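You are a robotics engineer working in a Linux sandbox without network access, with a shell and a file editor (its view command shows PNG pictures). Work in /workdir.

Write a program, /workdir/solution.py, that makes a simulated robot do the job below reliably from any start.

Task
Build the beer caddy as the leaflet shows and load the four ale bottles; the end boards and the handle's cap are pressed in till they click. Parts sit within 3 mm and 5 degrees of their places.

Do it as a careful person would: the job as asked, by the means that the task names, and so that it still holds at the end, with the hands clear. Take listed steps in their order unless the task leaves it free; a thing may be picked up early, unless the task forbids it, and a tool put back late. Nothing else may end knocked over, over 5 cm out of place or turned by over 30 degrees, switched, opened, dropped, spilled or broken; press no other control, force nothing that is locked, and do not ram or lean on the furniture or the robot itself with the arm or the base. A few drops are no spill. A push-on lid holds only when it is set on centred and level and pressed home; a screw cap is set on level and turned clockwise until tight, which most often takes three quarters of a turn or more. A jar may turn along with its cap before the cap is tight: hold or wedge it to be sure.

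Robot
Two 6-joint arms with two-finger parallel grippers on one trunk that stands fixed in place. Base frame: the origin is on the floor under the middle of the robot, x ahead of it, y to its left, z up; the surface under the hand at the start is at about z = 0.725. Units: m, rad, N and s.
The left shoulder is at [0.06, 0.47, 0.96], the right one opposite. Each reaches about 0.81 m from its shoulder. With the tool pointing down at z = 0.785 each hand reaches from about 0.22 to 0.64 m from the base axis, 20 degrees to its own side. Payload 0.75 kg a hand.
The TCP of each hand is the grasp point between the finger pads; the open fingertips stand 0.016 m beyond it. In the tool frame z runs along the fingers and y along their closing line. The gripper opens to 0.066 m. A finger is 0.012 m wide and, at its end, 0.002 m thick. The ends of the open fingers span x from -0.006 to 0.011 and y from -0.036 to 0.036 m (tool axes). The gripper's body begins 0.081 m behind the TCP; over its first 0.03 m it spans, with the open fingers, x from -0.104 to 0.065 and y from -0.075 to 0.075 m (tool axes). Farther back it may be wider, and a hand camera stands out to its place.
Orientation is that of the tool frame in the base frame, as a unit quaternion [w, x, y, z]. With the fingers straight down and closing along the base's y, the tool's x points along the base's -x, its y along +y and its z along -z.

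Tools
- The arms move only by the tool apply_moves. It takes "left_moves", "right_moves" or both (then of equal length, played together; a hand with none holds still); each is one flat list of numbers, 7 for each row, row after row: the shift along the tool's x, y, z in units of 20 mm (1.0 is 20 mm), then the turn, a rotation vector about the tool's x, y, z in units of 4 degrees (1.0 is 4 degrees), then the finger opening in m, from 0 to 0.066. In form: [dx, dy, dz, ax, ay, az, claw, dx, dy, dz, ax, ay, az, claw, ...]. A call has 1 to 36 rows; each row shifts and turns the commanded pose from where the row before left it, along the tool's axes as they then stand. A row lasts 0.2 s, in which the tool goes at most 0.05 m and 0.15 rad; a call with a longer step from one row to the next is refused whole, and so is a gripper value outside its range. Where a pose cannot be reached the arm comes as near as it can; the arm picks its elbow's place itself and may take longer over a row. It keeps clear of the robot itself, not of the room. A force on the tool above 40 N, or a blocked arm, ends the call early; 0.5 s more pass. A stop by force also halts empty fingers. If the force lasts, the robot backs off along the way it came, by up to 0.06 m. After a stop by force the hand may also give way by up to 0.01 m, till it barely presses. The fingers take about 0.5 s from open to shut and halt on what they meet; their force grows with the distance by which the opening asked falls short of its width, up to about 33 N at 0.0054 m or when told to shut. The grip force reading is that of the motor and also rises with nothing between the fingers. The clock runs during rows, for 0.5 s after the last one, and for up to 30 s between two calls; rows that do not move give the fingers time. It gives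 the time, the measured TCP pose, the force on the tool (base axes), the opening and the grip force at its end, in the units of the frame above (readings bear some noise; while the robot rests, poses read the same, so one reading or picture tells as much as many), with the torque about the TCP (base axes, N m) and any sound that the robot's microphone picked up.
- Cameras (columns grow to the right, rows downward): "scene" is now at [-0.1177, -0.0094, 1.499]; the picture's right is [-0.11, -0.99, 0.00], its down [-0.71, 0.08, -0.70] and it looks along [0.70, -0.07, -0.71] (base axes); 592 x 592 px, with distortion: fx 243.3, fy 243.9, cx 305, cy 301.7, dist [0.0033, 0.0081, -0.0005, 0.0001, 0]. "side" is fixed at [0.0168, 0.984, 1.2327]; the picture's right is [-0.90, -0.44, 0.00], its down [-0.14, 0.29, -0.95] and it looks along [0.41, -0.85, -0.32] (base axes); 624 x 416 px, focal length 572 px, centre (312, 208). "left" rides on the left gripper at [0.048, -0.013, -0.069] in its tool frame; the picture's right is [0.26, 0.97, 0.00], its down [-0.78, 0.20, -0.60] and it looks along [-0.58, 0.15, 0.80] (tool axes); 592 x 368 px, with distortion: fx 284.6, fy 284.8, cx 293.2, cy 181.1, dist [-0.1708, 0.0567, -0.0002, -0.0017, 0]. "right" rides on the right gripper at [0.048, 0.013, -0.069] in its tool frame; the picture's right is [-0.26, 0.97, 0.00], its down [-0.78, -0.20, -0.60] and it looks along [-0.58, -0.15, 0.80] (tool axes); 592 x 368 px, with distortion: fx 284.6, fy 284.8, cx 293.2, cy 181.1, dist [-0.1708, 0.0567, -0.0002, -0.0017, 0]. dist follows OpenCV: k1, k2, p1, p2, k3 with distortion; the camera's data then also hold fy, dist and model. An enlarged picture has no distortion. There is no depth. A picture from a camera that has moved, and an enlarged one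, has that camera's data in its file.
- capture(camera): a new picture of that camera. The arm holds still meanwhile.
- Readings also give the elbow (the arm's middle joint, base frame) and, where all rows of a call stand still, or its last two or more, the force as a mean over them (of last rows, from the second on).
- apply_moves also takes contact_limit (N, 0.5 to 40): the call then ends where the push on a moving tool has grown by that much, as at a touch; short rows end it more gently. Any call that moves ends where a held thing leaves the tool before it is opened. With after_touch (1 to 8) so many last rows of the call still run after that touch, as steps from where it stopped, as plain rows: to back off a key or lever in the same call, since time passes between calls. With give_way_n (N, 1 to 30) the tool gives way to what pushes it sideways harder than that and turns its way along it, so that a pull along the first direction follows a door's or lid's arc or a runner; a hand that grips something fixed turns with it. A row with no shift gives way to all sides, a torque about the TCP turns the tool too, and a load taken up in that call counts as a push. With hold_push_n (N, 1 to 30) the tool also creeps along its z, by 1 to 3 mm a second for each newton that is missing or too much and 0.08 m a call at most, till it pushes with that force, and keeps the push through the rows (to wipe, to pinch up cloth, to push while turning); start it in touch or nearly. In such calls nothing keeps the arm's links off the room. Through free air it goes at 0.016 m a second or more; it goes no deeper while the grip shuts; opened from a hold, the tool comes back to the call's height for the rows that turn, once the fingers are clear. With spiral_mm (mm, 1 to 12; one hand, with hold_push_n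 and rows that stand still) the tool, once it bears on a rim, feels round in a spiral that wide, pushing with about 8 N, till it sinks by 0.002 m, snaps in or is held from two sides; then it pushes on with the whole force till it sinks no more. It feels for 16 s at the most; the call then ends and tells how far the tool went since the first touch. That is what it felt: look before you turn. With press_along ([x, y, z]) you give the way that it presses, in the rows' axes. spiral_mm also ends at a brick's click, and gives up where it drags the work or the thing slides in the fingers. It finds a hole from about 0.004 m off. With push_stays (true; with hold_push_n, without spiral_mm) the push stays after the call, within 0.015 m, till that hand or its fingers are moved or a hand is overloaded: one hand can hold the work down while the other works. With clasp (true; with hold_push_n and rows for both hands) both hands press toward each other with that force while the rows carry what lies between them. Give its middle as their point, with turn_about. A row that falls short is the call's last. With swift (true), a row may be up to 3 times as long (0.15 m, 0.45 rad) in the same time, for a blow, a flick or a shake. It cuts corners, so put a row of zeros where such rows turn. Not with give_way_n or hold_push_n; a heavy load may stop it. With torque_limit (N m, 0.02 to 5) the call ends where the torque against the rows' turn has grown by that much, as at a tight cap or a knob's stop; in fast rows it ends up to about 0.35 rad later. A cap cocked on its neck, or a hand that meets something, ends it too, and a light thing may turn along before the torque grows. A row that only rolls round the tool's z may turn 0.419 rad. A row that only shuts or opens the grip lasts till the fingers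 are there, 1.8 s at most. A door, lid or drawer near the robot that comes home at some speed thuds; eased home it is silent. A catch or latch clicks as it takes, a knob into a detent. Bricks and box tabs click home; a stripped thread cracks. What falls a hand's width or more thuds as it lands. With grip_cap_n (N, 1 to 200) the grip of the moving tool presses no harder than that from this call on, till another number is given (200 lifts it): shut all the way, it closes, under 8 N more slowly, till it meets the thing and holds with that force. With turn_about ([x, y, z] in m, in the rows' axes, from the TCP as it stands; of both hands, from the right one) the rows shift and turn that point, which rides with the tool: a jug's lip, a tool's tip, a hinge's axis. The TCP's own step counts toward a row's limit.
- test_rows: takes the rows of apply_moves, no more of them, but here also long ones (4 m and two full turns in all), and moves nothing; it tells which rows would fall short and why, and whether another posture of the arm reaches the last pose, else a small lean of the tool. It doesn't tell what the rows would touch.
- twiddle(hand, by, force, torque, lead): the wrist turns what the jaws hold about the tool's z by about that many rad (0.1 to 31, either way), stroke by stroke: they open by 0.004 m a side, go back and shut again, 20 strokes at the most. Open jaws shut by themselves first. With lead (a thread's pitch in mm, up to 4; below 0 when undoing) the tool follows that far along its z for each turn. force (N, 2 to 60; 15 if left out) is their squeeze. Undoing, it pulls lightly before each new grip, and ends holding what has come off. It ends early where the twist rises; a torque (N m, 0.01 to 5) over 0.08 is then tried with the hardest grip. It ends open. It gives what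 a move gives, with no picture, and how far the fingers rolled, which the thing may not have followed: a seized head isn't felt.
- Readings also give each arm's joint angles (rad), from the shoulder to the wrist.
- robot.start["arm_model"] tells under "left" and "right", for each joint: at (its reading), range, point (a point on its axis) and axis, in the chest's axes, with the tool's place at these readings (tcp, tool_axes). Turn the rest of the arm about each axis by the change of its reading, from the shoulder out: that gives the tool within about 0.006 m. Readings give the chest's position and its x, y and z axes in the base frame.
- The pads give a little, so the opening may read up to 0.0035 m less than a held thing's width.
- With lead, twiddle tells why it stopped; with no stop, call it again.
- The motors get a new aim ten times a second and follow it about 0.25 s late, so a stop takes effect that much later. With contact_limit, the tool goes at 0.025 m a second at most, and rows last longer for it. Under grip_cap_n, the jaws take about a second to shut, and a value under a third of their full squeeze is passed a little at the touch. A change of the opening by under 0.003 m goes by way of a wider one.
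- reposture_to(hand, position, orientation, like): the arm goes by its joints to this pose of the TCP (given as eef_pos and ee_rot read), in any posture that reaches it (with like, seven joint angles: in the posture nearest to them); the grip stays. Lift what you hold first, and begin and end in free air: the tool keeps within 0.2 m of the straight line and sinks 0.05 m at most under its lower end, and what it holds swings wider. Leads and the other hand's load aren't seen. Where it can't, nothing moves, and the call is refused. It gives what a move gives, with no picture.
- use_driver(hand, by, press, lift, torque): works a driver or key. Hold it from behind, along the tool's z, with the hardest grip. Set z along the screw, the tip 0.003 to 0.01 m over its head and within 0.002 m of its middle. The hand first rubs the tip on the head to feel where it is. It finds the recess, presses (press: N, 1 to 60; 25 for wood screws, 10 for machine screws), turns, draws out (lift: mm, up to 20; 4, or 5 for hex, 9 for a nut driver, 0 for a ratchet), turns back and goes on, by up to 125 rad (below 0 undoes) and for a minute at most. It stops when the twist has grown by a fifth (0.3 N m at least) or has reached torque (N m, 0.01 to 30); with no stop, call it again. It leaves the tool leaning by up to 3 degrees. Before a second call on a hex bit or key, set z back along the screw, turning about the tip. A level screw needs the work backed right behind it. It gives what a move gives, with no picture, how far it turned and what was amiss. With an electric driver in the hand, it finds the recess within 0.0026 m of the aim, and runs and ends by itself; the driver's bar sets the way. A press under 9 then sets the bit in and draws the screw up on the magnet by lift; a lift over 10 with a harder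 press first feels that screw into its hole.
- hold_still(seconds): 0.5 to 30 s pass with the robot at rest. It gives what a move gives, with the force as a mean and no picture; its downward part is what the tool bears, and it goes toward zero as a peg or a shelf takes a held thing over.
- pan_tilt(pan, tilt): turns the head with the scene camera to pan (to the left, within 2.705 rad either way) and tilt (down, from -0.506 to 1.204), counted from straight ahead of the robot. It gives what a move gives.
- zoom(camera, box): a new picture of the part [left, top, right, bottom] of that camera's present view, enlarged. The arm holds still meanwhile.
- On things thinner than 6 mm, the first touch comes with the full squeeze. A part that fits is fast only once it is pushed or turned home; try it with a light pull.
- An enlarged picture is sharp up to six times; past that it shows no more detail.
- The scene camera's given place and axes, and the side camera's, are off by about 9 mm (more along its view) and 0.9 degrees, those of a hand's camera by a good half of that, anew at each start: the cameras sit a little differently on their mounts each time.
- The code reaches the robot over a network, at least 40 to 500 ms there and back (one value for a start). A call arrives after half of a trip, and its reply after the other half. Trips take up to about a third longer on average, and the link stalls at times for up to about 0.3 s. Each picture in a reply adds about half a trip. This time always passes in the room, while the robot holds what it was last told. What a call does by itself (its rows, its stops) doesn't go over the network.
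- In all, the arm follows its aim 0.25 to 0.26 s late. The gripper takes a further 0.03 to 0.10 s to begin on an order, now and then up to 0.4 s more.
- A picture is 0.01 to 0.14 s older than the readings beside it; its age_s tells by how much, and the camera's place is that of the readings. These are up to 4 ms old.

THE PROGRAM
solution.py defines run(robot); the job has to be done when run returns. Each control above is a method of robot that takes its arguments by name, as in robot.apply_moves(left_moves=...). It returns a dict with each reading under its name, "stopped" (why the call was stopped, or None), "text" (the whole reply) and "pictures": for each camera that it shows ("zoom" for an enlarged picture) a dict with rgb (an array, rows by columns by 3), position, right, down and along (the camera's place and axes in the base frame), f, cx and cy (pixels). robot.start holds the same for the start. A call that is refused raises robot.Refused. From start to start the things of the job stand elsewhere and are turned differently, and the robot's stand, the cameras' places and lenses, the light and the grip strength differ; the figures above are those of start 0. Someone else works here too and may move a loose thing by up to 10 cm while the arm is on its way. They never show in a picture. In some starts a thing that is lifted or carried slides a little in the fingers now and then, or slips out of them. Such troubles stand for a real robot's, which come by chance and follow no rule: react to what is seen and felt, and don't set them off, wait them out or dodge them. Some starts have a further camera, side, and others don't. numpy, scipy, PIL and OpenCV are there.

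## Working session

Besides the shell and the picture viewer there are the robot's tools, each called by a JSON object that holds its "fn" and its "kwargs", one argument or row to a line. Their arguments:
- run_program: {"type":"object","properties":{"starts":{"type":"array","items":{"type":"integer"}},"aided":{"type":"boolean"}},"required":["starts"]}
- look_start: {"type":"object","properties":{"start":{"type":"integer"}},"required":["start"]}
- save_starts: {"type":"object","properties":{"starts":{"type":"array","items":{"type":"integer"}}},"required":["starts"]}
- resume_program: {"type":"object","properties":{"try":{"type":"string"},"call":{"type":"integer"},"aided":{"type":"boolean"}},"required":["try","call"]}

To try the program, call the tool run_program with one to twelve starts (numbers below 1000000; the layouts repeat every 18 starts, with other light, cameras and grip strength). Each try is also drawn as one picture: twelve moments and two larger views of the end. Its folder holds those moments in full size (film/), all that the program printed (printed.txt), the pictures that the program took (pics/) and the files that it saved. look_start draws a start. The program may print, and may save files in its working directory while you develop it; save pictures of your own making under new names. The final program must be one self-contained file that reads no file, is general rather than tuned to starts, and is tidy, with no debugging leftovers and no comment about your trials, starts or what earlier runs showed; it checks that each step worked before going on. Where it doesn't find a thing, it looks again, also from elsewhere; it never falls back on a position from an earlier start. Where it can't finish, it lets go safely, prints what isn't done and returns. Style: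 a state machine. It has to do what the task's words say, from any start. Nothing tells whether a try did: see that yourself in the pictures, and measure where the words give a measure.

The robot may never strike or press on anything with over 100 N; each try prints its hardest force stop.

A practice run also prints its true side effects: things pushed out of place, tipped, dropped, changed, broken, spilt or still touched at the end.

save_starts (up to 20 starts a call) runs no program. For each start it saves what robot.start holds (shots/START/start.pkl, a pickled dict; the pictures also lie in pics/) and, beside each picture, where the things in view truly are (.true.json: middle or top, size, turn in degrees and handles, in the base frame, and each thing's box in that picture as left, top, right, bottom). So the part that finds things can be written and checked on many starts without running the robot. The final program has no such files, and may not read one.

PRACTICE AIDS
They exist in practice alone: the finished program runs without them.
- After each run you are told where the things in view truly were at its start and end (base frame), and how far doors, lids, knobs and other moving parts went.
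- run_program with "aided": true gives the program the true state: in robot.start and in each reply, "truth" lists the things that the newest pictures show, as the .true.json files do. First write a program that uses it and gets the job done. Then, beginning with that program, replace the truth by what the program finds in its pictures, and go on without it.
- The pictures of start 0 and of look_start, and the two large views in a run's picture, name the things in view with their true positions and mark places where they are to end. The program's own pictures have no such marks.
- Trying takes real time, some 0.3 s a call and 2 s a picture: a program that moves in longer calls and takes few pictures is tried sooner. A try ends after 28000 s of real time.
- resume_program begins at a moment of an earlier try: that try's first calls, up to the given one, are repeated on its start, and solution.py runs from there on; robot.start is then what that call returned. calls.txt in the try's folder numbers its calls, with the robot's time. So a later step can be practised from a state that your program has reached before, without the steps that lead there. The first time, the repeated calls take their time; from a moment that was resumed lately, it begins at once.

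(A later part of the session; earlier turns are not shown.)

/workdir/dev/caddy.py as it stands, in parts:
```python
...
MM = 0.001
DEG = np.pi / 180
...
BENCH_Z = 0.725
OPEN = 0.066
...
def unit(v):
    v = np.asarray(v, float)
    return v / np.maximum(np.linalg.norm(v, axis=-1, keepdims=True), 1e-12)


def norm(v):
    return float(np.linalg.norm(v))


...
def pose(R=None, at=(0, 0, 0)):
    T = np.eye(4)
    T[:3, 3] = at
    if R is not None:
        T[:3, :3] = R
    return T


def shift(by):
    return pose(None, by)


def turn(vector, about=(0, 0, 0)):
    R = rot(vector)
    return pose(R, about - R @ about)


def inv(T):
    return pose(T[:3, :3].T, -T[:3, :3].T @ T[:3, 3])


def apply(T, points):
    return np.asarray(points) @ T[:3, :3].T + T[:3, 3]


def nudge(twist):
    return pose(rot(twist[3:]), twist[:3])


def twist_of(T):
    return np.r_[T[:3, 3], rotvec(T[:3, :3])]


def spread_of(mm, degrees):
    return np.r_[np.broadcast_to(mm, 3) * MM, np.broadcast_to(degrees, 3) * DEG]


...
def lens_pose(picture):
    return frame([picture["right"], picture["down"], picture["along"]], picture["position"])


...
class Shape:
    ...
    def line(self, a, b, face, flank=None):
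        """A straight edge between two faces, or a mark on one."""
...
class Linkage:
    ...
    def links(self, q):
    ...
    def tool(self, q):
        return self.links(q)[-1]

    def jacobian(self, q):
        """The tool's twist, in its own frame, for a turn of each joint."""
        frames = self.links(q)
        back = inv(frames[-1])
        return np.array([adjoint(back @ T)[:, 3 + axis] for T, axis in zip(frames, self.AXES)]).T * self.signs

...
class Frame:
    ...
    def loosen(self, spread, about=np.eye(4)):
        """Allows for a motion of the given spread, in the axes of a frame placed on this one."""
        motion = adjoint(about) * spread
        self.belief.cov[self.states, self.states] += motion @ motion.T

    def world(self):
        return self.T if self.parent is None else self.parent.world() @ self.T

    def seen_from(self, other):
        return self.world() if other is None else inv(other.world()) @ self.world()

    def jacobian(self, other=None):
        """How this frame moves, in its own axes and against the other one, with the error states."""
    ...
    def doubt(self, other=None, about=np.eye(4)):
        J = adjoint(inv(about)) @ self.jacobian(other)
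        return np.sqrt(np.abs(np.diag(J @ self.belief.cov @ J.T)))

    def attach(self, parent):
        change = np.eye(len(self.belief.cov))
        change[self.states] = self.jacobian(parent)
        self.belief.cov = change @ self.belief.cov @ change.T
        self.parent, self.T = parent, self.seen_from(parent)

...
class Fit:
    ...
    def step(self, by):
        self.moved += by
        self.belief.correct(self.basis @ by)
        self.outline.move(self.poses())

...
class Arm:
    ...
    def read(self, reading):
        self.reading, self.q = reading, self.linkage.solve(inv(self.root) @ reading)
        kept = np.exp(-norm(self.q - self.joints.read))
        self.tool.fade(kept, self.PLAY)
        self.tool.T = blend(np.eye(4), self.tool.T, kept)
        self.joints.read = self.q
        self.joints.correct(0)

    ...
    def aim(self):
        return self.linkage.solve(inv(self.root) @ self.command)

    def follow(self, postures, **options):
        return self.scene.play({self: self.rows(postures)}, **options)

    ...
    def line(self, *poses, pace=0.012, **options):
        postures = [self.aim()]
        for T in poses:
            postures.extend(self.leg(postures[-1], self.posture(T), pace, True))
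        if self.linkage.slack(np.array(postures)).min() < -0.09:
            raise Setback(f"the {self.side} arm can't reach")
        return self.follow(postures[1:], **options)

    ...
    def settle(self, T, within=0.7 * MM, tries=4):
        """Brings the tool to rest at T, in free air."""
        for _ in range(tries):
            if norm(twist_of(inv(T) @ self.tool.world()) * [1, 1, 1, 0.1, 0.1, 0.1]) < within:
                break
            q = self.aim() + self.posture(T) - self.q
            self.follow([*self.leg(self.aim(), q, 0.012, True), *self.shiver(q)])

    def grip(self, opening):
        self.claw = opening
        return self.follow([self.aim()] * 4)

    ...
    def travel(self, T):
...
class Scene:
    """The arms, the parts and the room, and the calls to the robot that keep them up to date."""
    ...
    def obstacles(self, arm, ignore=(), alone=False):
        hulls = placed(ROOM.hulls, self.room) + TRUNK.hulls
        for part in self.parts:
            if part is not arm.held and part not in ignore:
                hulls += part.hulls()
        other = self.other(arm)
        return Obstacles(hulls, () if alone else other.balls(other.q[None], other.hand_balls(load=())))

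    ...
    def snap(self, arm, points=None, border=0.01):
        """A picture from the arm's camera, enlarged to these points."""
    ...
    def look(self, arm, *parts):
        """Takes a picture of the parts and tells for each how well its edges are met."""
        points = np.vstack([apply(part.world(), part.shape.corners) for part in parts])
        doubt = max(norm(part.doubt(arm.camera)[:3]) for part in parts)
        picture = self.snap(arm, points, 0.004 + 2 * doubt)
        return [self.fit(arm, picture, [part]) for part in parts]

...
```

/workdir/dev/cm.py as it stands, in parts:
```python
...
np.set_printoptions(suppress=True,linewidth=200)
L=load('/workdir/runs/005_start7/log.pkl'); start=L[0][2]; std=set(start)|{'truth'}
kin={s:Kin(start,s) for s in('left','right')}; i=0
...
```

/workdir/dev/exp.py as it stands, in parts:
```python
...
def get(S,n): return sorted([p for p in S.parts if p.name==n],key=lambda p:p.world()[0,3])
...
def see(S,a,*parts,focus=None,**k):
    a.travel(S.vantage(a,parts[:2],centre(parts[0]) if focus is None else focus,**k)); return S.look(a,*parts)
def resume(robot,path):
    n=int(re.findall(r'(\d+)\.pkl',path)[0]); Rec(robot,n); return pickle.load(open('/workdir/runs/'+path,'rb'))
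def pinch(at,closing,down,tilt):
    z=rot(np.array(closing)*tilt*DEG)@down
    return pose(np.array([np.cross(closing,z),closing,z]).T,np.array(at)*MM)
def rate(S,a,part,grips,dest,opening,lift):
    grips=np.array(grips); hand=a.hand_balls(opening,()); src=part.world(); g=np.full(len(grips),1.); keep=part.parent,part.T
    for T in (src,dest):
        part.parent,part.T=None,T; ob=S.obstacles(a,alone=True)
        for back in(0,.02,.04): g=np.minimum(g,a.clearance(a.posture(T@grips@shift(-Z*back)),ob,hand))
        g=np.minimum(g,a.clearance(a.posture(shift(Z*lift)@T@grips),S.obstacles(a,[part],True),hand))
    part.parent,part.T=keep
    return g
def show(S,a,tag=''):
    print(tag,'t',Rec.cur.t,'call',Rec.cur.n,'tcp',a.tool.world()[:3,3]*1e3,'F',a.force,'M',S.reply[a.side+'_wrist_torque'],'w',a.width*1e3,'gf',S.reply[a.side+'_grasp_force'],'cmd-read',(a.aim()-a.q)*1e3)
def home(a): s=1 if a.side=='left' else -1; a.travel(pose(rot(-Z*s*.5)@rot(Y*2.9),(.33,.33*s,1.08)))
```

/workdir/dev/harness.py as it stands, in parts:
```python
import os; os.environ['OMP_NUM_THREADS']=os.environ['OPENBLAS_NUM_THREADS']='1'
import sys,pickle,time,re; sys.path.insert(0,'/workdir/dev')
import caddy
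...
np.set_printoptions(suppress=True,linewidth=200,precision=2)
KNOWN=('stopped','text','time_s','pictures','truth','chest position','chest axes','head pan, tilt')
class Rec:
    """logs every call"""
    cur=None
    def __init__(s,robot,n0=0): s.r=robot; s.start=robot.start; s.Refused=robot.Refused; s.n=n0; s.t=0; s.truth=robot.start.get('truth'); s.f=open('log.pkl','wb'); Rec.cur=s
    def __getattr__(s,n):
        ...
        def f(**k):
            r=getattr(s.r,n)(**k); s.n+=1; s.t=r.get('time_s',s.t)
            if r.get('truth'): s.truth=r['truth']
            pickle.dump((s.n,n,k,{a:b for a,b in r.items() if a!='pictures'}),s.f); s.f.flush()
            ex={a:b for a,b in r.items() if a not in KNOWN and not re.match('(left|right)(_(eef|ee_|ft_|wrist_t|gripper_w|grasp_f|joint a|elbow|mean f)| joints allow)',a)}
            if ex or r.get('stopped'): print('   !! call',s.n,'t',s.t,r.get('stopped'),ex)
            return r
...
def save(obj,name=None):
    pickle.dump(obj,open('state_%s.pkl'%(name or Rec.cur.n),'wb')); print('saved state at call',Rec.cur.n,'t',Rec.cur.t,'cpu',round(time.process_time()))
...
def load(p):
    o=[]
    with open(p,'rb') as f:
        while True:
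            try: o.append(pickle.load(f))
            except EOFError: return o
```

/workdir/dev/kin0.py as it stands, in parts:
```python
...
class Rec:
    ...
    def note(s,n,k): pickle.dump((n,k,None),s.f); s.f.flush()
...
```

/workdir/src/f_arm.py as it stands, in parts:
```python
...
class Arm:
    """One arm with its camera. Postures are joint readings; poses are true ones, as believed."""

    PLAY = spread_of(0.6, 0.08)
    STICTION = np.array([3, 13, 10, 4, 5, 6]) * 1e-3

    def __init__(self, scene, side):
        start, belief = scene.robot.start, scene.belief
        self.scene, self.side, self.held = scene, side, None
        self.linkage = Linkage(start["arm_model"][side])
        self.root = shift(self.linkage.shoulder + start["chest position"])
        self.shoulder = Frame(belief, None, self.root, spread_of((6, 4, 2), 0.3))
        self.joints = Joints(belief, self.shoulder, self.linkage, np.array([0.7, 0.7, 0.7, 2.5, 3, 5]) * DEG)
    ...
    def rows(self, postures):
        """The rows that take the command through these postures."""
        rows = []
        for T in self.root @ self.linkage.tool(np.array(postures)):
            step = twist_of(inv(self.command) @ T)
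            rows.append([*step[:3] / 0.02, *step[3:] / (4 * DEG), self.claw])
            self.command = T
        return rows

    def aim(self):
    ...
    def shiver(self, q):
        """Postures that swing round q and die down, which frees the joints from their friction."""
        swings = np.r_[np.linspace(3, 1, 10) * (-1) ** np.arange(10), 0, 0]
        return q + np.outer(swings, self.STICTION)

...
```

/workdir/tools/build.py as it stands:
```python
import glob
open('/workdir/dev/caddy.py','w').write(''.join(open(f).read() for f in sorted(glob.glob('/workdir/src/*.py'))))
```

```bash
cd /workdir && python3 - <<'EOF'
s=open('dev/harness.py').read()
s=s.replace("s.f=open('log.pkl','wb'); Rec.cur=s","s.f=open('log.pkl','wb'); Rec.cur=s; s.out=sys.stdout; sys.stdout=open('log.txt','w',1)")
s=s.replace("if a not in KNOWN and","if a not in KNOWN and 'of its own' not in a and")
open('dev/harness.py','w').write(s)
s=open('dev/exp.py').read()
s=s.replace("ob=S.obstacles(a,alone=True)","ob=S.obstacles(a,[part]*(part.name=='base'),alone=True)")
s+='''
def grab(S,a,part,G,opening,back=.04,close=0):
    a.claw=opening; a.travel(part.world()@G@shift(-Z*back)); a.settle(part.world()@G@shift(-Z*back),1.5*MM,1)
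    a.line(part.world()@G); show(S,a,'at'); print('  err',twist_of(inv(part.world()@G)@a.tool.world())*1e3)
    a.grip(close); show(S,a,'shut'); part.attach(a.tool); part.loosen(spread_of(1.5,2),G); a.held=part
def drop(S,a,opening,back=.04,parent=None):
    part=a.held; a.grip(opening); part.attach(parent); part.loosen(spread_of(1.5,1.5)); a.held=None; a.line(a.tool.world()@shift(-Z*back)); a.claw=OPEN
def put(a,T): return T@inv(a.held.T)
'''
open('dev/exp.py','w').write(s)
EOF
cat > solution.py <<'EOF'
import sys; sys.path.insert(0,'/workdir/dev')
from exp import *
def run(robot):
    S=resume(robot,'010_start0/state_24.pkl'); base,=get(S,'base'); L,R=S.arms
    dest=pose(None,(.41,-.02,BENCH_Z))
    G=pinch((0,0,14),unit((-41,35,0)),-Z,-20)@shift(-Z*.016)
    grab(S,R,base,G,.062)
    R.line(shift(Z*.012)@R.tool.world(),pace=.004); show(S,R,'lift'); see(S,L,base); print(twist_of(base.world())*1e3)
    R.line(put(R,shift(Z*.01)@dest),pace=.008); R.settle(put(R,shift(Z*.008)@dest),tries=1); show(S,R,'over'); S.look(L,base); print(twist_of(base.world())*1e3)
    R.line(put(R,dest),pace=.003); drop(S,R,.062); S.look(L,base); print(twist_of(base.world())*1e3); home(R)
    b=get(S,'board')[0]; see(S,L,b); save(S)
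    for y in(.082,-.082):
      for flip in(0,np.pi):
        for c in(Y,-Y):
            print(y,flip,c,rate(S,L,b,[pinch((0,0,160),c,-Z,t) for t in range(-75,76,15)],base.world()@shift((0,y,.0085))@turn(Z*flip),.03,.04)*1e3)
EOF
```

```text
(no output)
```

{"fn": "resume_program", "kwargs": {
  "try": "010_start0",
  "call": 24
}}

```text
start 0: the program crashed; ended at 47 s after 2 calls; force stops 0; side effects: none; picture: runs/011_start0/film.png
truly, at the start (base frame, m): caddy base middle [0.505, -0.047, 0.736], turned -89.0 degrees; caddy slat middle [0.455, 0.195, 0.753], turned -89.0 degrees; caddy slat middle [0.5, 0.195, 0.753], turned -89.0 degrees; caddy handle middle [0.401, 0.188, 0.751], turned 1.0 degrees; ale bottle middle [0.435, -0.204, 0.828], turned -90.0 degrees; ale bottle middle [0.455, -0.314, 0.828], turned -164.0 degrees; ale bottle middle [0.539, -0.2, 0.828], turned -94.0 degrees; ale bottle middle [0.582, -0.294, 0.828], turned -174.0 degrees; caddy end board middle [0.547, 0.196, 0.837], turned 1.0 degrees; caddy end board middle [0.597, 0.196, 0.837], turned 1.0 degrees; handle end cap middle [0.367, -0.261, 0.734], turned 41.0 degrees; mill hopper middle [0.44, -0.425, 0.752], turned -90.0 degrees; mill spindle middle [0.565, -0.43, 0.791], turned -90.0 degrees; spindle rest middle [0.565, -0.43, 0.733], turned -90.0 degrees; parts rack middle [0.495, 0.195, 0.745], turned -89.0 degrees; mill drawer middle [0.428, -0.52, 0.746], turned -90.0 degrees
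truly, at the end (base frame, m): caddy base middle [0.505, -0.047, 0.736], turned -89.0 degrees; caddy slat middle [0.455, 0.195, 0.753], turned -89.0 degrees; caddy slat middle [0.5, 0.195, 0.753], turned -89.0 degrees; caddy handle middle [0.401, 0.188, 0.751], turned 1.0 degrees; ale bottle middle [0.435, -0.204, 0.828], turned -90.0 degrees; ale bottle middle [0.455, -0.314, 0.828], turned -164.0 degrees; ale bottle middle [0.539, -0.2, 0.828], turned -94.0 degrees; ale bottle middle [0.582, -0.294, 0.828], turned -174.0 degrees; caddy end board middle [0.547, 0.196, 0.837], turned 1.0 degrees; caddy end board middle [0.597, 0.196, 0.837], turned 1.0 degrees; handle end cap middle [0.367, -0.261, 0.734], turned 41.0 degrees; leaflet middle [0.726, -0.018, 0.83], turned -88.0 degrees; parts rack middle [0.495, 0.195, 0.745], turned -89.0 degrees; whole butter stick middle [0.39, 0.4, 0.747], turned -90.0 degrees; mill hopper middle [0.44, -0.425, 0.752], turned -90.0 degrees; mill spindle middle [0.565, -0.43, 0.791], turned -90.0 degrees
Traceback (most recent call last):
  File "solution.py", line 7, in run
    grab(S,R,base,G,.062)
    ~~~~^^^^^^^^^^^^^^^^^
  File "/workdir/dev/exp.py", line 31, in grab
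    a.claw=opening; a.travel(part.world()@G@shift(-Z*back)); a.settle(part.world()@G@shift(-Z*back),1.5*MM,1)
                                                             ~~~~~~~~^^^^^^^^^^^^^^^^^^^^^^^^^^^^^^^^^^^^^^^^
  File "/workdir/dev/caddy.py", line 947, in settle
    self.follow([*self.leg(self.aim(), q, 0.012, True), *self.shiver(q)])
    ~~~~~~~~~~~^^^^^^^^^^^^^^^^^^^^^^^^^^^^^^^^^^^^^^^^^^^^^^^^^^^^^^^^^^
  File "/workdir/dev/caddy.py", line 917, in follow
    return self.scene.play({self: self.rows(postures)}, **options)
           ~~~~~~~~~~~~~~~^^^^^^^^^^^^^^^^^^^^^^^^^^^^^^^^^^^^^^^^
  File "/workdir/dev/caddy.py", line 1019, in play
    self.reply = reply = self.robot.apply_moves(**moves, **options)
                         ~~~~~~~~~~~~~~~~~~~~~~^^^^^^^^^^^^^^^^^^^^
  File "/workdir/dev/harness.py", line 18, in f
    r=getattr(s.r,n)(**k); s.n+=1; s.t=r.get('time_s',s.t)
Refused: row 5 steps farther than a row can; nothing moved
```

```bash
cd /workdir && cat $(ls -d runs/* | tail -1)/log.txt | cut -c1-230; ls $(ls -d runs/* | tail -1)
```

```text
calls.txt
film
film.png
log.pkl
log.txt
printed.txt
solution.py
```

```bash
cd /workdir && cat runs/007_start7/solution.py; cat runs/008_start7/solution.py; head -c 3500 runs/008_start7/printed.txt
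```

```text
import sys; sys.path.insert(0,'/workdir/dev')
from kin0 import *
np.set_printoptions(suppress=True,linewidth=200)
def run(robot):
    robot=Rec(robot); a=Arm(robot,'left'); kin=a.kin
    def st(tag,r):
        E=read_pose(r,'left'); q=kin.ik(E,read_q(r,'left')); qc=kin.ik(a.cmd,q)
        print(tag,'p',np.round((E-T0)[:3,3]*1e3,1),'q',np.round((q-q0)*1e3),'qc',np.round((qc-q0)*1e3),r['left_ft_force'],r['left_wrist_torque'],r['stopped'] or '')
    T0=pose(DOWN,[0.36,0.1,0.88]); r=a.go(T0,wait=3); q0=kin.ik(T0,read_q(r,'left')); st('start',r)
    A=np.array([.007,.012,.012,.006,.006,.01])
    def dither(q,n=8,k=1): return [kin.fk(q+A*k*(-1)**i*(1-.4*i/n)) for i in range(n)]+[kin.fk(q)]
    for j in range(6):
        for g in (1,-1):
            e=np.eye(6)[j]*.06*g
            st(f'j{j} from {g}',a.go(kin.fk(q0+e),kin.fk(q0+e),kin.fk(q0+e/2),T0,wait=3))
    st('dither',a.go(*dither(q0)))
    for d in ([-.1,0,0],[0,.2,0],[0,0,.1]):
        st('out',a.go(pose(DOWN,T0[:3,3]+d))); st('back',a.go(T0)); st('dither',a.go(*dither(q0)))
    a.go(pose(rot([0,0,1.2])@DOWN,T0[:3,3]+[0,.2,0])); a.go(pose(DOWN,T0[:3,3]+[0,.2,0])); st('loop',a.go(T0)); st('dither',a.go(*dither(q0)))
    for d in ([1,0,0],[1,1,0],[1,1,1],[0,0,0]):
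        st(f'fine {d}',a.go(*dither(kin.ik(pose(DOWN,T0[:3,3]+np.array(d)/1e3),q0))))
    a.claw=0
    T0=pose(DOWN,[0.35,0.04,.76]); r=a.go(T0,wait=3); q0=kin.ik(T0,read_q(r,'left')); st('low',r); st('dither',a.go(*dither(q0)))
    for d in ([0,0,-10],[0,0,-20],[0,0,-25],[0,0,-30],[0,0,-35],[0,0,-40],[8,0,-40],[-8,0,-40],[0,8,-40],[0,-8,-40],[0,0,0]):
        st(f'press {d}',a.go(*dither(kin.ik(pose(DOWN,T0[:3,3]+np.array(d)/1e3),q0),6)))
    r=a.go(pose(DOWN,T0[:3,3]-[0,0,.05]),step=.005,contact_limit=5); print(r['text']); st('contact',r)
    r=robot.apply_moves(left_moves=[0,0,0,0,0,0,0]*15,hold_push_n=20); print(r['text']); st('hold',r)
    r=robot.apply_moves(left_moves=[0,0,0,0,0,0,0]*3); st('zero',r)
    r=robot.apply_moves(left_moves=[0,0,-1,0,0,0,0]+[0]*7*3); st('up20',r)
    print(' '*1500)
import sys; sys.path.insert(0,'/workdir/dev')
from kin0 import *
def run(robot):
    robot=Rec(robot); a=Arm(robot,'left'); kin=a.kin
    def st(tag,r): robot.note('tag',tag); robot.zoom(camera='left',box=[150,20,450,206])
    T0=pose(rot([0,0,-.5])@rot([0,-.3,0])@DOWN,[0.40,0.05,0.97]); r=a.go(T0,wait=3); q0=kin.ik(T0,read_q(r,'left')); st('start',r)
    sg=np.array([1,1,-1,1,1,1])
    for k in [3,6,9,12,15,16,17,18,19,20,17,14,11,8,5,2,-1,-4,-7,-10,-11,-12,-13]: st('ramp',a.go(kin.fk(q0+sg*k/1e3),wait=1))
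    st('wait',robot.hold_still(seconds=3));st('wait',robot.hold_still(seconds=3))
    A=np.array([.003,.013,.010,.004,.005,.006])
    for k0,k1,n,hold in ((4,1,12,1),(3,1.2,20,1),(2,.8,10,2)):
        for g in (1,-1,1):
            st(f'dither{k0}',a.go(kin.fk(q0+g*sg*.03),kin.fk(q0+g*sg*.03),*[kin.fk(q0+sg*A*(-1)**i*(k0+(k1-k0)*i/(n-1))) for i in range(n) for h in range(hold)],T0))
    for j in range(6):
        for g in (1,-1):
            e=np.eye(6)[j]*.04*g; st(f'j{j} from {g}',a.go(kin.fk(q0+e),kin.fk(q0+e),kin.fk(q0+e/2),T0,wait=2))
```

```bash
cd /workdir && python3 - <<'EOF'
s=open('src/f_arm.py').read()
s=s.replace("np.array([3, 13, 10, 4, 5, 6])","np.array([3, 13, -10, 4, 5, 6])").replace("np.linspace(3, 1, 10) * (-1) ** np.arange(10)","np.linspace(3.6, 1, 12) * (-1) ** np.arange(12)")
s=s.replace('''            step = twist_of(inv(self.command) @ T)
            rows.append([*step[:3] / 0.02, *step[3:] / (4 * DEG), self.claw])
            self.command = T
''','''            step = twist_of(inv(self.command) @ T)
            step /= max(1, norm(step[:3]) / 0.049, norm(step[3:]) / 0.148)
            rows.append([*step[:3] / 0.02, *step[3:] / (4 * DEG), self.claw])
            self.command = self.command @ nudge(step)
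''')
open('src/f_arm.py','w').write(s)
EOF
python3 tools/build.py; cat > tools/last.sh <<'EOF'
d=$(ls -d /workdir/runs/* | tail -1); echo $d; cut -c1-${1:-230} $d/log.txt
EOF
```

```text
(no output)
```

{"fn": "resume_program", "kwargs": {
  "try": "010_start0",
  "call": 24
}}

```text
start 0: the program ran to its end; ended at 86 s after 17 calls; force stops 0; side effects: none; picture: runs/012_start0/film.png
truly, at the start (base frame, m): caddy base middle [0.505, -0.047, 0.736], turned -89.0 degrees; caddy slat middle [0.455, 0.195, 0.753], turned -89.0 degrees; caddy slat middle [0.5, 0.195, 0.753], turned -89.0 degrees; caddy handle middle [0.401, 0.188, 0.751], turned 1.0 degrees; ale bottle middle [0.435, -0.204, 0.828], turned -90.0 degrees; ale bottle middle [0.455, -0.314, 0.828], turned -164.0 degrees; ale bottle middle [0.539, -0.2, 0.828], turned -94.0 degrees; ale bottle middle [0.582, -0.294, 0.828], turned -174.0 degrees; caddy end board middle [0.547, 0.196, 0.837], turned 1.0 degrees; caddy end board middle [0.597, 0.196, 0.837], turned 1.0 degrees; handle end cap middle [0.367, -0.261, 0.734], turned 41.0 degrees; mill hopper middle [0.44, -0.425, 0.752], turned -90.0 degrees; mill spindle middle [0.565, -0.43, 0.791], turned -90.0 degrees; spindle rest middle [0.565, -0.43, 0.733], turned -90.0 degrees; parts rack middle [0.495, 0.195, 0.745], turned -89.0 degrees; mill drawer middle [0.428, -0.52, 0.746], turned -90.0 degrees
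truly, at the end (base frame, m): caddy base middle [0.412, -0.027, 0.736], turned -90.0 degrees; caddy slat middle [0.455, 0.195, 0.753], turned -89.0 degrees; caddy slat middle [0.5, 0.195, 0.753], turned -89.0 degrees; caddy handle middle [0.401, 0.188, 0.751], turned 1.0 degrees; ale bottle middle [0.435, -0.204, 0.828], turned -90.0 degrees; ale bottle middle [0.455, -0.314, 0.828], turned -164.0 degrees; ale bottle middle [0.539, -0.2, 0.828], turned -94.0 degrees; ale bottle middle [0.582, -0.294, 0.828], turned -174.0 degrees; caddy end board middle [0.547, 0.196, 0.837], turned 1.0 degrees; caddy end board middle [0.597, 0.196, 0.837], turned 1.0 degrees; handle end cap middle [0.367, -0.261, 0.734], turned 41.0 degrees; parts rack middle [0.495, 0.195, 0.745], turned -89.0 degrees; whole butter stick middle [0.39, 0.4, 0.747], turned -90.0 degrees; microwave dish middle [0.49, 0.445, 0.748], turned -90.0 degrees; microwave dish lid middle [0.595, 0.445, 0.737], turned -90.0 degrees; butter board middle [0.39, 0.445, 0.728], turned -90.0 degrees
```

```bash
cd /workdir && sh tools/last.sh
```

```text
/workdir/runs/012_start0
at t 52.9 call 27 tcp [499.99 -53.99 752.79] F [-3.2 -2.6 -0.1] M [-0.04, 0.01, 0.01] w 61.9 gf 0.1 cmd-read [ 0.25  3.7  -8.64  7.56 -4.2   6.77]
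  err [  3.15  -0.72  -0.15   3.67   9.98 -11.81]
shut t 54.5 call 28 tcp [500.73 -52.06 753.57] F [-2.57 -2.17  1.58] M [-0.17, 0.19, 0.02] w 45.900000000000006 gf 33.4 cmd-read [-1.59 -0.77  3.17  9.65 -9.82  1.02]
lift t 56.4 call 29 tcp [499.   -55.09 753.46] F [ 0.6  1.4 -0.5] M [0.22, 0.06, -0.05] w 45.6 gf 33.1 cmd-read [ -0.35 -23.41   8.12   8.97  -6.4   -1.52]
   fit 31 base n 595 share 0.97 z 2.4 moved [ -1.99  -3.12   0.12  20.52 -16.91   1.19] doubt [ 2.24  2.14  1.86 35.03 35.02 35.05]
[501.07 -53.58 724.73  -4.39  -0.86  32.67]
over t 68.8 call 33 tcp [404.32 -30.57 754.12] F [ 1.5 -2.5 -3.9] M [0.33, 0.05, -0.19] w 45.400000000000006 gf 31.9 cmd-read [ 26.66 -28.67  -3.68  12.98 -11.65 -15.78]
   fit 34 base n 330 share 0.97 z 9.0 moved [-0.35 -0.05  0.33  6.41 -1.78 12.83] doubt [0.59 0.81 0.72 1.83 1.76 1.47]
[406.24 -28.52 725.47 -10.84  15.69 -16.86]
   fit 38 base n 399 share 0.99 z 1.1 moved [-1.35 -0.42 -0.33  9.01  1.44  8.4 ] doubt [ 1.52  1.52  1.52 26.21 26.22 26.19]
[411.88 -26.08 724.61  -4.03   0.26  -0.21]
   fit 41 board n 309 share 0.93 z 2.9 moved [ 2.47  1.65 -1.55  0.49  1.8   1.87] doubt [1.36 1.66 1.44 4.58 4.27 3.79]
saved state at call 41 t 85.3 cpu 1
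0.082 0 [0. 1. 0.] [-1000.   -1000.   -1000.   -1000.   -1000.      -0.12 -1000.   -1000.   -1000.   -1000.   -1000.  ]
0.082 0 [-0. -1. -0.] [-1000.   -1000.   -1000.   -1000.   -1000.      -0.59 -1000.   -1000.   -1000.   -1000.   -1000.  ]
0.082 3.141592653589793 [0. 1. 0.] [-1000.   -1000.   -1000.   -1000.   -1000.      -0.12    -0.13     1.86     1.86     1.85     1.85]
0.082 3.141592653589793 [-0. -1. -0.] [    1.4      1.4      1.41     1.42    -0.28    -0.59 -1000.   -1000.   -1000.   -1000.   -1000.  ]
-0.082 0 [0. 1. 0.] [-1000. -1000. -1000. -1000. -1000. -1000. -1000. -1000. -1000. -1000. -1000.]
-0.082 0 [-0. -1. -0.] [-1000. -1000. -1000. -1000. -1000. -1000. -1000. -1000. -1000. -1000. -1000.]
-0.082 3.141592653589793 [0. 1. 0.] [-1000. -1000. -1000. -1000. -1000. -1000. -1000. -1000. -1000. -1000. -1000.]
-0.082 3.141592653589793 [-0. -1. -0.] [-1000. -1000. -1000. -1000. -1000. -1000. -1000. -1000. -1000. -1000. -1000.]
```

```bash
cd /workdir && cat > solution.py <<'EOF'
import sys; sys.path.insert(0,'/workdir/dev')
from exp import *
def run(robot):
    S=resume(robot,'012_start0/state_41.pkl'); base,=get(S,'base'); L,R=S.arms
    b=get(S,'board')[0]; G=pinch((0,0,160),Y,-Z,50); seat=shift((0,.082,.0083))@turn(Z*np.pi)
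    grab(S,L,b,G,.03); T0=b.T
    def rel(tag): print(tag,'in hand',twist_of(inv(G)@inv(T0)@b.T@G)*1e3,'to seat',twist_of(inv(seat)@b.seen_from(base))*1e3,'doubt',b.doubt(base)*1e3)
    L.line(shift(Z*.06)@L.tool.world(),pace=.006); show(S,L,'lift')
    L.travel(put(L,shift(Z*.035)@base.world()@seat)); show(S,L,'over')
    see(S,R,base,b,focus=apply(base.world(),(0,.082,.05))); rel('over')
    for h in(.022,.018):
        L.settle(put(L,shift(Z*h)@base.world()@seat)); show(S,L,'settled'); rel('pred'); S.look(R,base,b); rel('seen')
    S.snap(R,apply(base.world(),[(.045,.082,.01),(-.045,.082,.045)]))
    save(S)
    d=(L.command[:3,:3].T@-Z); d=L.tool.world()[:3,:3].T@-Z
    L.follow([L.aim()]*5,hold_push_n=25,spiral_mm=3,press_along=d.tolist()); print(S.reply['text']); L.command=L.reading; show(S,L,'pressed')
    b.loosen(spread_of(1,2),G); base.loosen(spread_of((2,2,0),(0,0,1))); S.look(R,base,b); rel('seen')
EOF
```

```text
(no output)
```

{"fn": "resume_program", "kwargs": {
  "try": "012_start0",
  "call": 41
}}

```text
start 0: the program crashed; ended at 101 s after 5 calls; force stops 0; side effects: caddy end is still touched; picture: runs/013_start0/film.png
truly, at the start (base frame, m): caddy base middle [0.505, -0.047, 0.736], turned -89.0 degrees; caddy slat middle [0.455, 0.195, 0.753], turned -89.0 degrees; caddy slat middle [0.5, 0.195, 0.753], turned -89.0 degrees; caddy handle middle [0.401, 0.188, 0.751], turned 1.0 degrees; ale bottle middle [0.435, -0.204, 0.828], turned -90.0 degrees; ale bottle middle [0.455, -0.314, 0.828], turned -164.0 degrees; ale bottle middle [0.539, -0.2, 0.828], turned -94.0 degrees; ale bottle middle [0.582, -0.294, 0.828], turned -174.0 degrees; caddy end board middle [0.547, 0.196, 0.837], turned 1.0 degrees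; caddy end board middle [0.597, 0.196, 0.837], turned 1.0 degrees; handle end cap middle [0.367, -0.261, 0.734], turned 41.0 degrees; mill hopper middle [0.44, -0.425, 0.752], turned -90.0 degrees; mill spindle middle [0.565, -0.43, 0.791], turned -90.0 degrees; spindle rest middle [0.565, -0.43, 0.733], turned -90.0 degrees; parts rack middle [0.495, 0.195, 0.745], turned -89.0 degrees; mill drawer middle [0.428, -0.52, 0.746], turned -90.0 degrees
truly, at the end (base frame, m): caddy base middle [0.412, -0.027, 0.736], turned -90.0 degrees; caddy slat middle [0.454, 0.195, 0.753], turned -89.0 degrees; caddy slat middle [0.499, 0.195, 0.753], turned -89.0 degrees; caddy handle middle [0.399, 0.189, 0.751], turned 1.0 degrees; ale bottle middle [0.435, -0.204, 0.828], turned -90.0 degrees; ale bottle middle [0.455, -0.314, 0.828], turned -164.0 degrees; ale bottle middle [0.539, -0.2, 0.828], turned -94.0 degrees; ale bottle middle [0.582, -0.294, 0.828], turned -174.0 degrees; caddy end board middle [0.542, 0.196, 0.879], turned 1.0 degrees; caddy end board middle [0.596, 0.196, 0.837], turned 1.0 degrees; handle end cap middle [0.367, -0.261, 0.734], turned 41.0 degrees; parts rack middle [0.494, 0.195, 0.745], turned -89.0 degrees; side plate middle [0.765, 0.35, 1.06], turned 90.0 degrees; egg middle [0.757, 0.348, 1.076], turned 17.0 degrees; leaflet middle [0.726, -0.018, 0.83], turned -88.0 degrees; whole butter stick middle [0.39, 0.4, 0.747], turned -90.0 degrees
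Traceback (most recent call last):
  File "solution.py", line 9, in run
    L.travel(put(L,shift(Z*.035)@base.world()@seat)); show(S,L,'over')
    ~~~~~~~~^^^^^^^^^^^^^^^^^^^^^^^^^^^^^^^^^^^^^^^^
  File "/workdir/dev/caddy.py", line 996, in travel
    raise Setback(f"the {self.side} arm has no free way")
caddy.Setback: the left arm has no free way
```

```bash
cd /workdir && sh tools/last.sh 400; tail -3 runs/012_start0/calls.txt
```

```text
/workdir/runs/013_start0
at t 95.9 call 44 tcp [546.85 196.78 895.52] F [-0.2  0.9  0.8] M [0.05, 0.04, -0.02] w 30.0 gf 0.0 cmd-read [ 2.98  6.54 -4.13 -2.73 -3.66 -2.92]
  err [ 1.33  0.44 -2.66  0.83  3.85 -4.32]
shut t 97.5 call 45 tcp [546.94 196.48 895.32] F [-1.88  0.96  1.54] M [0.04, 0.01, -0.02] w 11.799999999999999 gf 33.3 cmd-read [ 2.43  5.71 -3.35 -2.87 -3.21 -3.15]
lift t 100.9 call 46 tcp [543.48 197.36 938.05] F [ 1.1 -0.1 -3. ] M [-0.04, 0.02, 0.01] w 11.799999999999999 gf 33.2 cmd-read [  2.21 -26.51 -14.72  -9.34  -3.42  13.03]
39 80.4 s apply_moves
40 85.3 s apply_moves
41 85.5 s zoom
```

```bash
cd /workdir/dev && cat > kreg.py <<'EOF'
from harness import *
from kin0 import read_pose
import matplotlib; matplotlib.use('Agg'); import matplotlib.pyplot as plt
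fig,ax=plt.subplots(2,3,figsize=(15,9))
for run in ('005_start7','005_start13','007_start7'):
    L=load(f'/workdir/runs/{run}/log.pkl')
    class R: start=L[0][2]
    S=Scene(R); arms={a.side:a for a in S.arms}; D=[]
    for n,k,r in L[1:]:
        if n=='apply_moves': last=r
        if n=='cmd' and not last['stopped']:
            a=arms[k['side']]; a.note(last); a.command=k['T']; Rm=a.reading[:3,:3]
            tau=a.linkage.jacobian(a.q).T@np.r_[Rm.T@a.force,Rm.T@last[a.side+'_wrist_torque']]; D.append(np.r_[(a.aim()-a.q)*1e3,-tau])
    D=np.array(D)
    for j in range(6): ax.flat[j].plot(D[:,j],D[:,6+j],'.'); ax.flat[j].grid(True)
plt.savefig('../pics/k.png',dpi=75)
EOF
python3 kreg.py; grep -a "press\|low\|hold\|zero\|contact " ../runs/007_start7/printed.txt | cut -c1-220
```

```text
low p [0.8 1.3 2.8] q [-3. -7.  3.  2.  5. -8.] qc [-0. -0.  0. -0. -0.  0.] [-1.2, 1.9, 0.4] [0.05, 0.03, 0.0] 
press [0, 0, -10] p [ 0.9 -1.  -8.2] q [ -1.  23. -14.   3.  -5.  -5.] qc [  0.  20.  -1.   0. -19.  -0.] [-1.1, 2.7, 0.1] [-0.04, -0.03, 0.02] 
press [0, 0, -20] p [  1.9  -2.6 -18. ] q [ -0.  41. -13.   0. -35.  -2.] qc [  0.  40.  -3.   0. -37.  -0.] [0.9, -0.5, 0.2] [0.01, -0.03, 0.0] 
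press [0, 0, -25] p [  1.3  -2.3 -18.5] q [ -0.  43. -15.   3. -31.  -2.] qc [  0.  50.  -4.   0. -46.  -0.] [-0.9, 2.3, 6.1] [0.08, 0.05, -0.05] 
press [0, 0, -30] p [  1.4  -2.3 -18.5] q [  0.  42. -14.   1. -33.  -0.] qc [  0.  61.  -6.   0. -55.  -0.] [-5.3, 8.5, 14.1] [0.09, 0.15, -0.05] 
press [0, 0, -35] p [  1.5  -2.4 -18.5] q [ -1.  44. -18.   5. -29.  -4.] qc [  0.  71.  -8.   0. -64.  -0.] [-8.0, 13.1, 21.6] [0.12, 0.27, -0.06] 
press [0, 0, -40] p [  1.6  -2.5 -18.6] q [ -1.  45. -18.   5. -29.  -4.] qc [  0.  82. -10.   0. -72.  -0.] [-10.0, 14.5, 27.9] [0.32, 0.49, -0.08] 
press [8, 0, -40] p [  1.9  -5.4 -18.3] q [  1.  56. -42.   6. -10.  -8.] qc [-13.  96. -39.   0. -56. -13.] [0.1, -0.8, 0.6] [-0.03, 0.06, 0.0] stopped in row 3 (left hand): the force on the tool passed its limit at 40 
press [-8, 0, -40] p [ -8.8  -1.9 -18.4] q [ 16.  27.  19.   0. -45.  16.] qc [ 13.  69.  18.   0. -87.  13.] [2.8, -2.3, 2.0] [0.03, 0.04, -0.02] 
press [0, 8, -40] p [ -5.5   4.3 -18.6] q [  2.  20.  32.   7. -46.  -4.] qc [ -9.  62.  32.   0. -94.  -9.] [1.6, -1.9, 1.0] [0.05, 0.04, -0.02] 
press [0, -8, -40] p [ -4.5  -9.2 -16.5] q [ 16.  51. -40.   3.  -7.  15.] qc [  9. 102. -53.   0. -49.   8.] [0.4, 1.1, 1.1] [0.01, 0.06, -0.03] 
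press [0, 0, 0] p [-7.3 -1.9 14.9] q [ 12. -26.  -5.   5.  46.   8.] qc [-0. -0.  0.  0. -0. -0.] [0.6, -2.4, -1.2] [-0.01, -0.01, -0.01] 
left joints allow a turn about the tool's z of: [4.014, -2.094]
contact p [ -5.   -5.4 -18.3] q [ 13.  37.  -3.   3. -41.   9.] qc [  0. 104. -16.   0. -88.  -0.] [-0.9, 1.1, 1.6] [-0.06, 0.05, 0.0] stopped in row 11 (left hand): the force on the tool changed by as much as was asked;
left joints allow a turn about the tool's z of: [4.014, -2.094]
hold p [ -5.   -6.4 -18.5] q [ 14.  38.  -5.   3. -44.   9.] qc [  0. 104. -16.   0. -88.  -0.] [-6.8, 10.7, 18.4] [0.16, 0.26, -0.08] 
zero p [ -5.   -6.4 -18.5] q [ 14.  38.  -5.   3. -44.   9.] qc [  0. 104. -16.   0. -88.  -0.] [-7.4, 10.7, 19.2] [0.15, 0.22, -0.06] Traceback (most recent call last):
  File "/workdir/dev/kreg.py", line 3, in <module>
    import matplotlib; matplotlib.use('Agg'); import matplotlib.pyplot as plt
    ^^^^^^^^^^^^^^^^^
ModuleNotFoundError: No module named 'matplotlib'
```

View /workdir/pics/k.png

```text
The path /workdir/pics/k.png does not exist. Please provide a valid path.
```

```bash
cd /workdir/dev && python3 - <<'EOF'
s=open('kreg.py').read()
s=s.replace("import matplotlib; matplotlib.use('Agg'); import matplotlib.pyplot as plt\nfig,ax=plt.subplots(2,3,figsize=(15,9))","im=np.full((6,360,400,3),255,np.uint8); SC=[2,12,6,1,2,.3]\nfor j in range(6): im[j,180]=im[j,:,200]=im[j,:,240]=im[j,:,160]=200; cv2.putText(im[j],'j%d +-50mrad +-%gNm'%(j,SC[j]),(5,15),0,.5,(0,0,0))")
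s=s.replace("ax.flat[j].plot(D[:,j],D[:,6+j],'.'); ax.flat[j].grid(True)","[cv2.circle(im[j],(int(200+d[j]*4),int(180-d[6+j]/SC[j]*180)),2,{'005_start7':(255,0,0),'005_start13':(0,150,0)}.get(run,(0,0,255)),-1) for d in D[:None if run[2]=='5' else 38]]")
s=s.replace("plt.savefig('../pics/k.png',dpi=75)","cv2.imwrite('../pics/k.png',np.vstack([np.hstack(im[:3]),np.hstack(im[3:])]))")
open('kreg.py','w').write(s)
EOF
python3 kreg.py
```

```text
(no output)
```

View /workdir/pics/k.png

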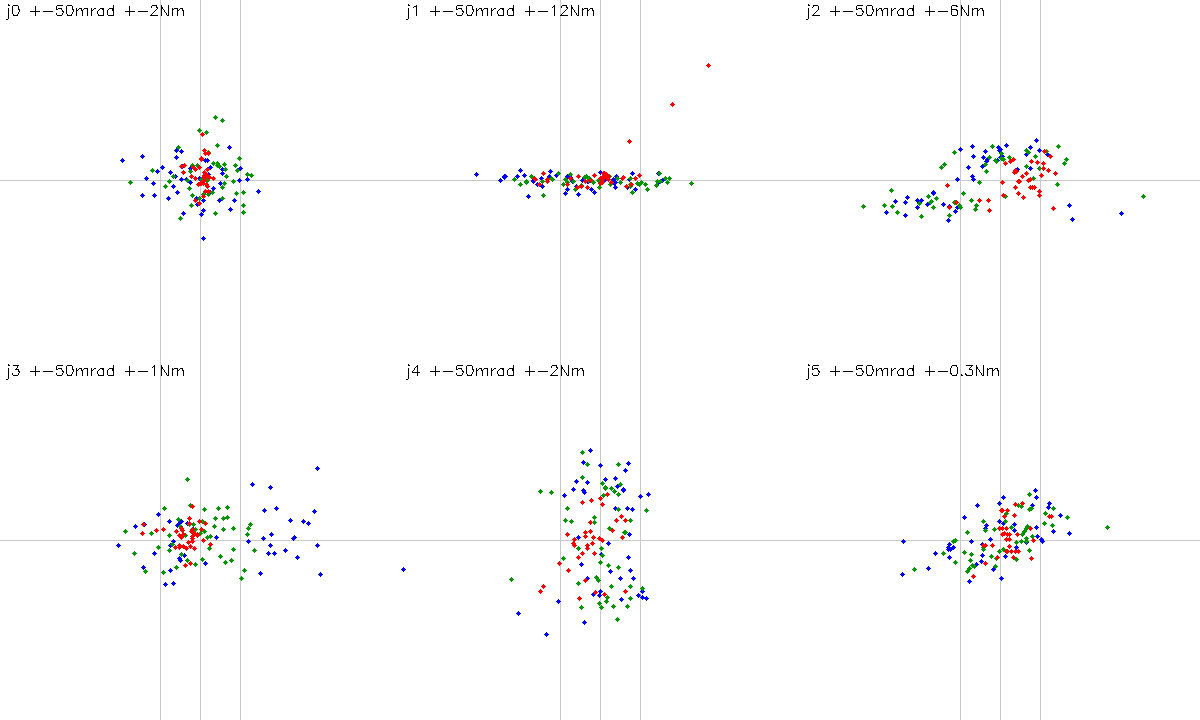

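```bash
cd /workdir/dev && cat > kreg2.py <<'EOF'
from harness import *
im=np.full((6,360,400,3),255,np.uint8)
for j in range(6): im[j,180]=im[j,120]=im[j,240]=im[j,:,200]=200; cv2.putText(im[j],'j%d +-30mrad'%j,(5,15),0,.5,(0,0,0))
for run,col in (('005_start7',(255,0,0)),('005_start13',(0,150,0)),('005_start14',(0,0,255))):
    L=load(f'/workdir/runs/{run}/log.pkl')
    class R: start=L[0][2]
    S=Scene(R); arms={a.side:a for a in S.arms}; D={'left':[],'right':[]}; a=None
    for n,k,r in L[1:]:
        if n=='apply_moves': last=r; rows=np.reshape(list(k.values())[0],(-1,7))
        if n=='cmd':
            a=arms[k['side']]; a.note(last); rw=rows[np.abs(rows[:,:6]).sum(1)>0][-1]; a.command=k['T']@inv(nudge(rw[:6]*spread_of(20,4))); q0=a.aim(); a.command=k['T']; v=a.aim()-q0
        if n=='zoom' and a and k['camera']==a.side:
            a.read(lens_pose(r['pictures']['zoom'])@inv(a.mount)); F=a.linkage.links(a.q); rad=[np.dot(f[:3,3],F[1][:3,0]) for f in F]
            D[a.side].append(np.r_[(a.aim()-a.q)*1e3,v*1e3,rad[2],rad[3],rad[6],np.dot(F[6][:3,3],F[1][:3,1])]); a=None
    for s,d in D.items():
        d=np.array(d); print(run,s,'waitrows',(np.abs(rows[:,:6]).sum(1)==0).sum())
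        for j in range(6):
            x=np.sign(d[:,6+j])*(d[:,13] if j==1 else d[:,13]-d[:,12])*330 if j in(1,2) else d[:,6+j]
            for a_,b_ in zip(x,d[:,j]): cv2.circle(im[j],(int(200+a_),int(180-b_*6)),3,col,-1 if s=='left' else 1)
cv2.imwrite('../pics/k.png',np.vstack([np.hstack(im[:3]),np.hstack(im[3:])]))
EOF
python3 kreg2.py
```

```text
005_start7 left waitrows 0
005_start7 right waitrows 0
005_start13 left waitrows 0
005_start13 right waitrows 0
005_start14 left waitrows 0
005_start14 right waitrows 0
```

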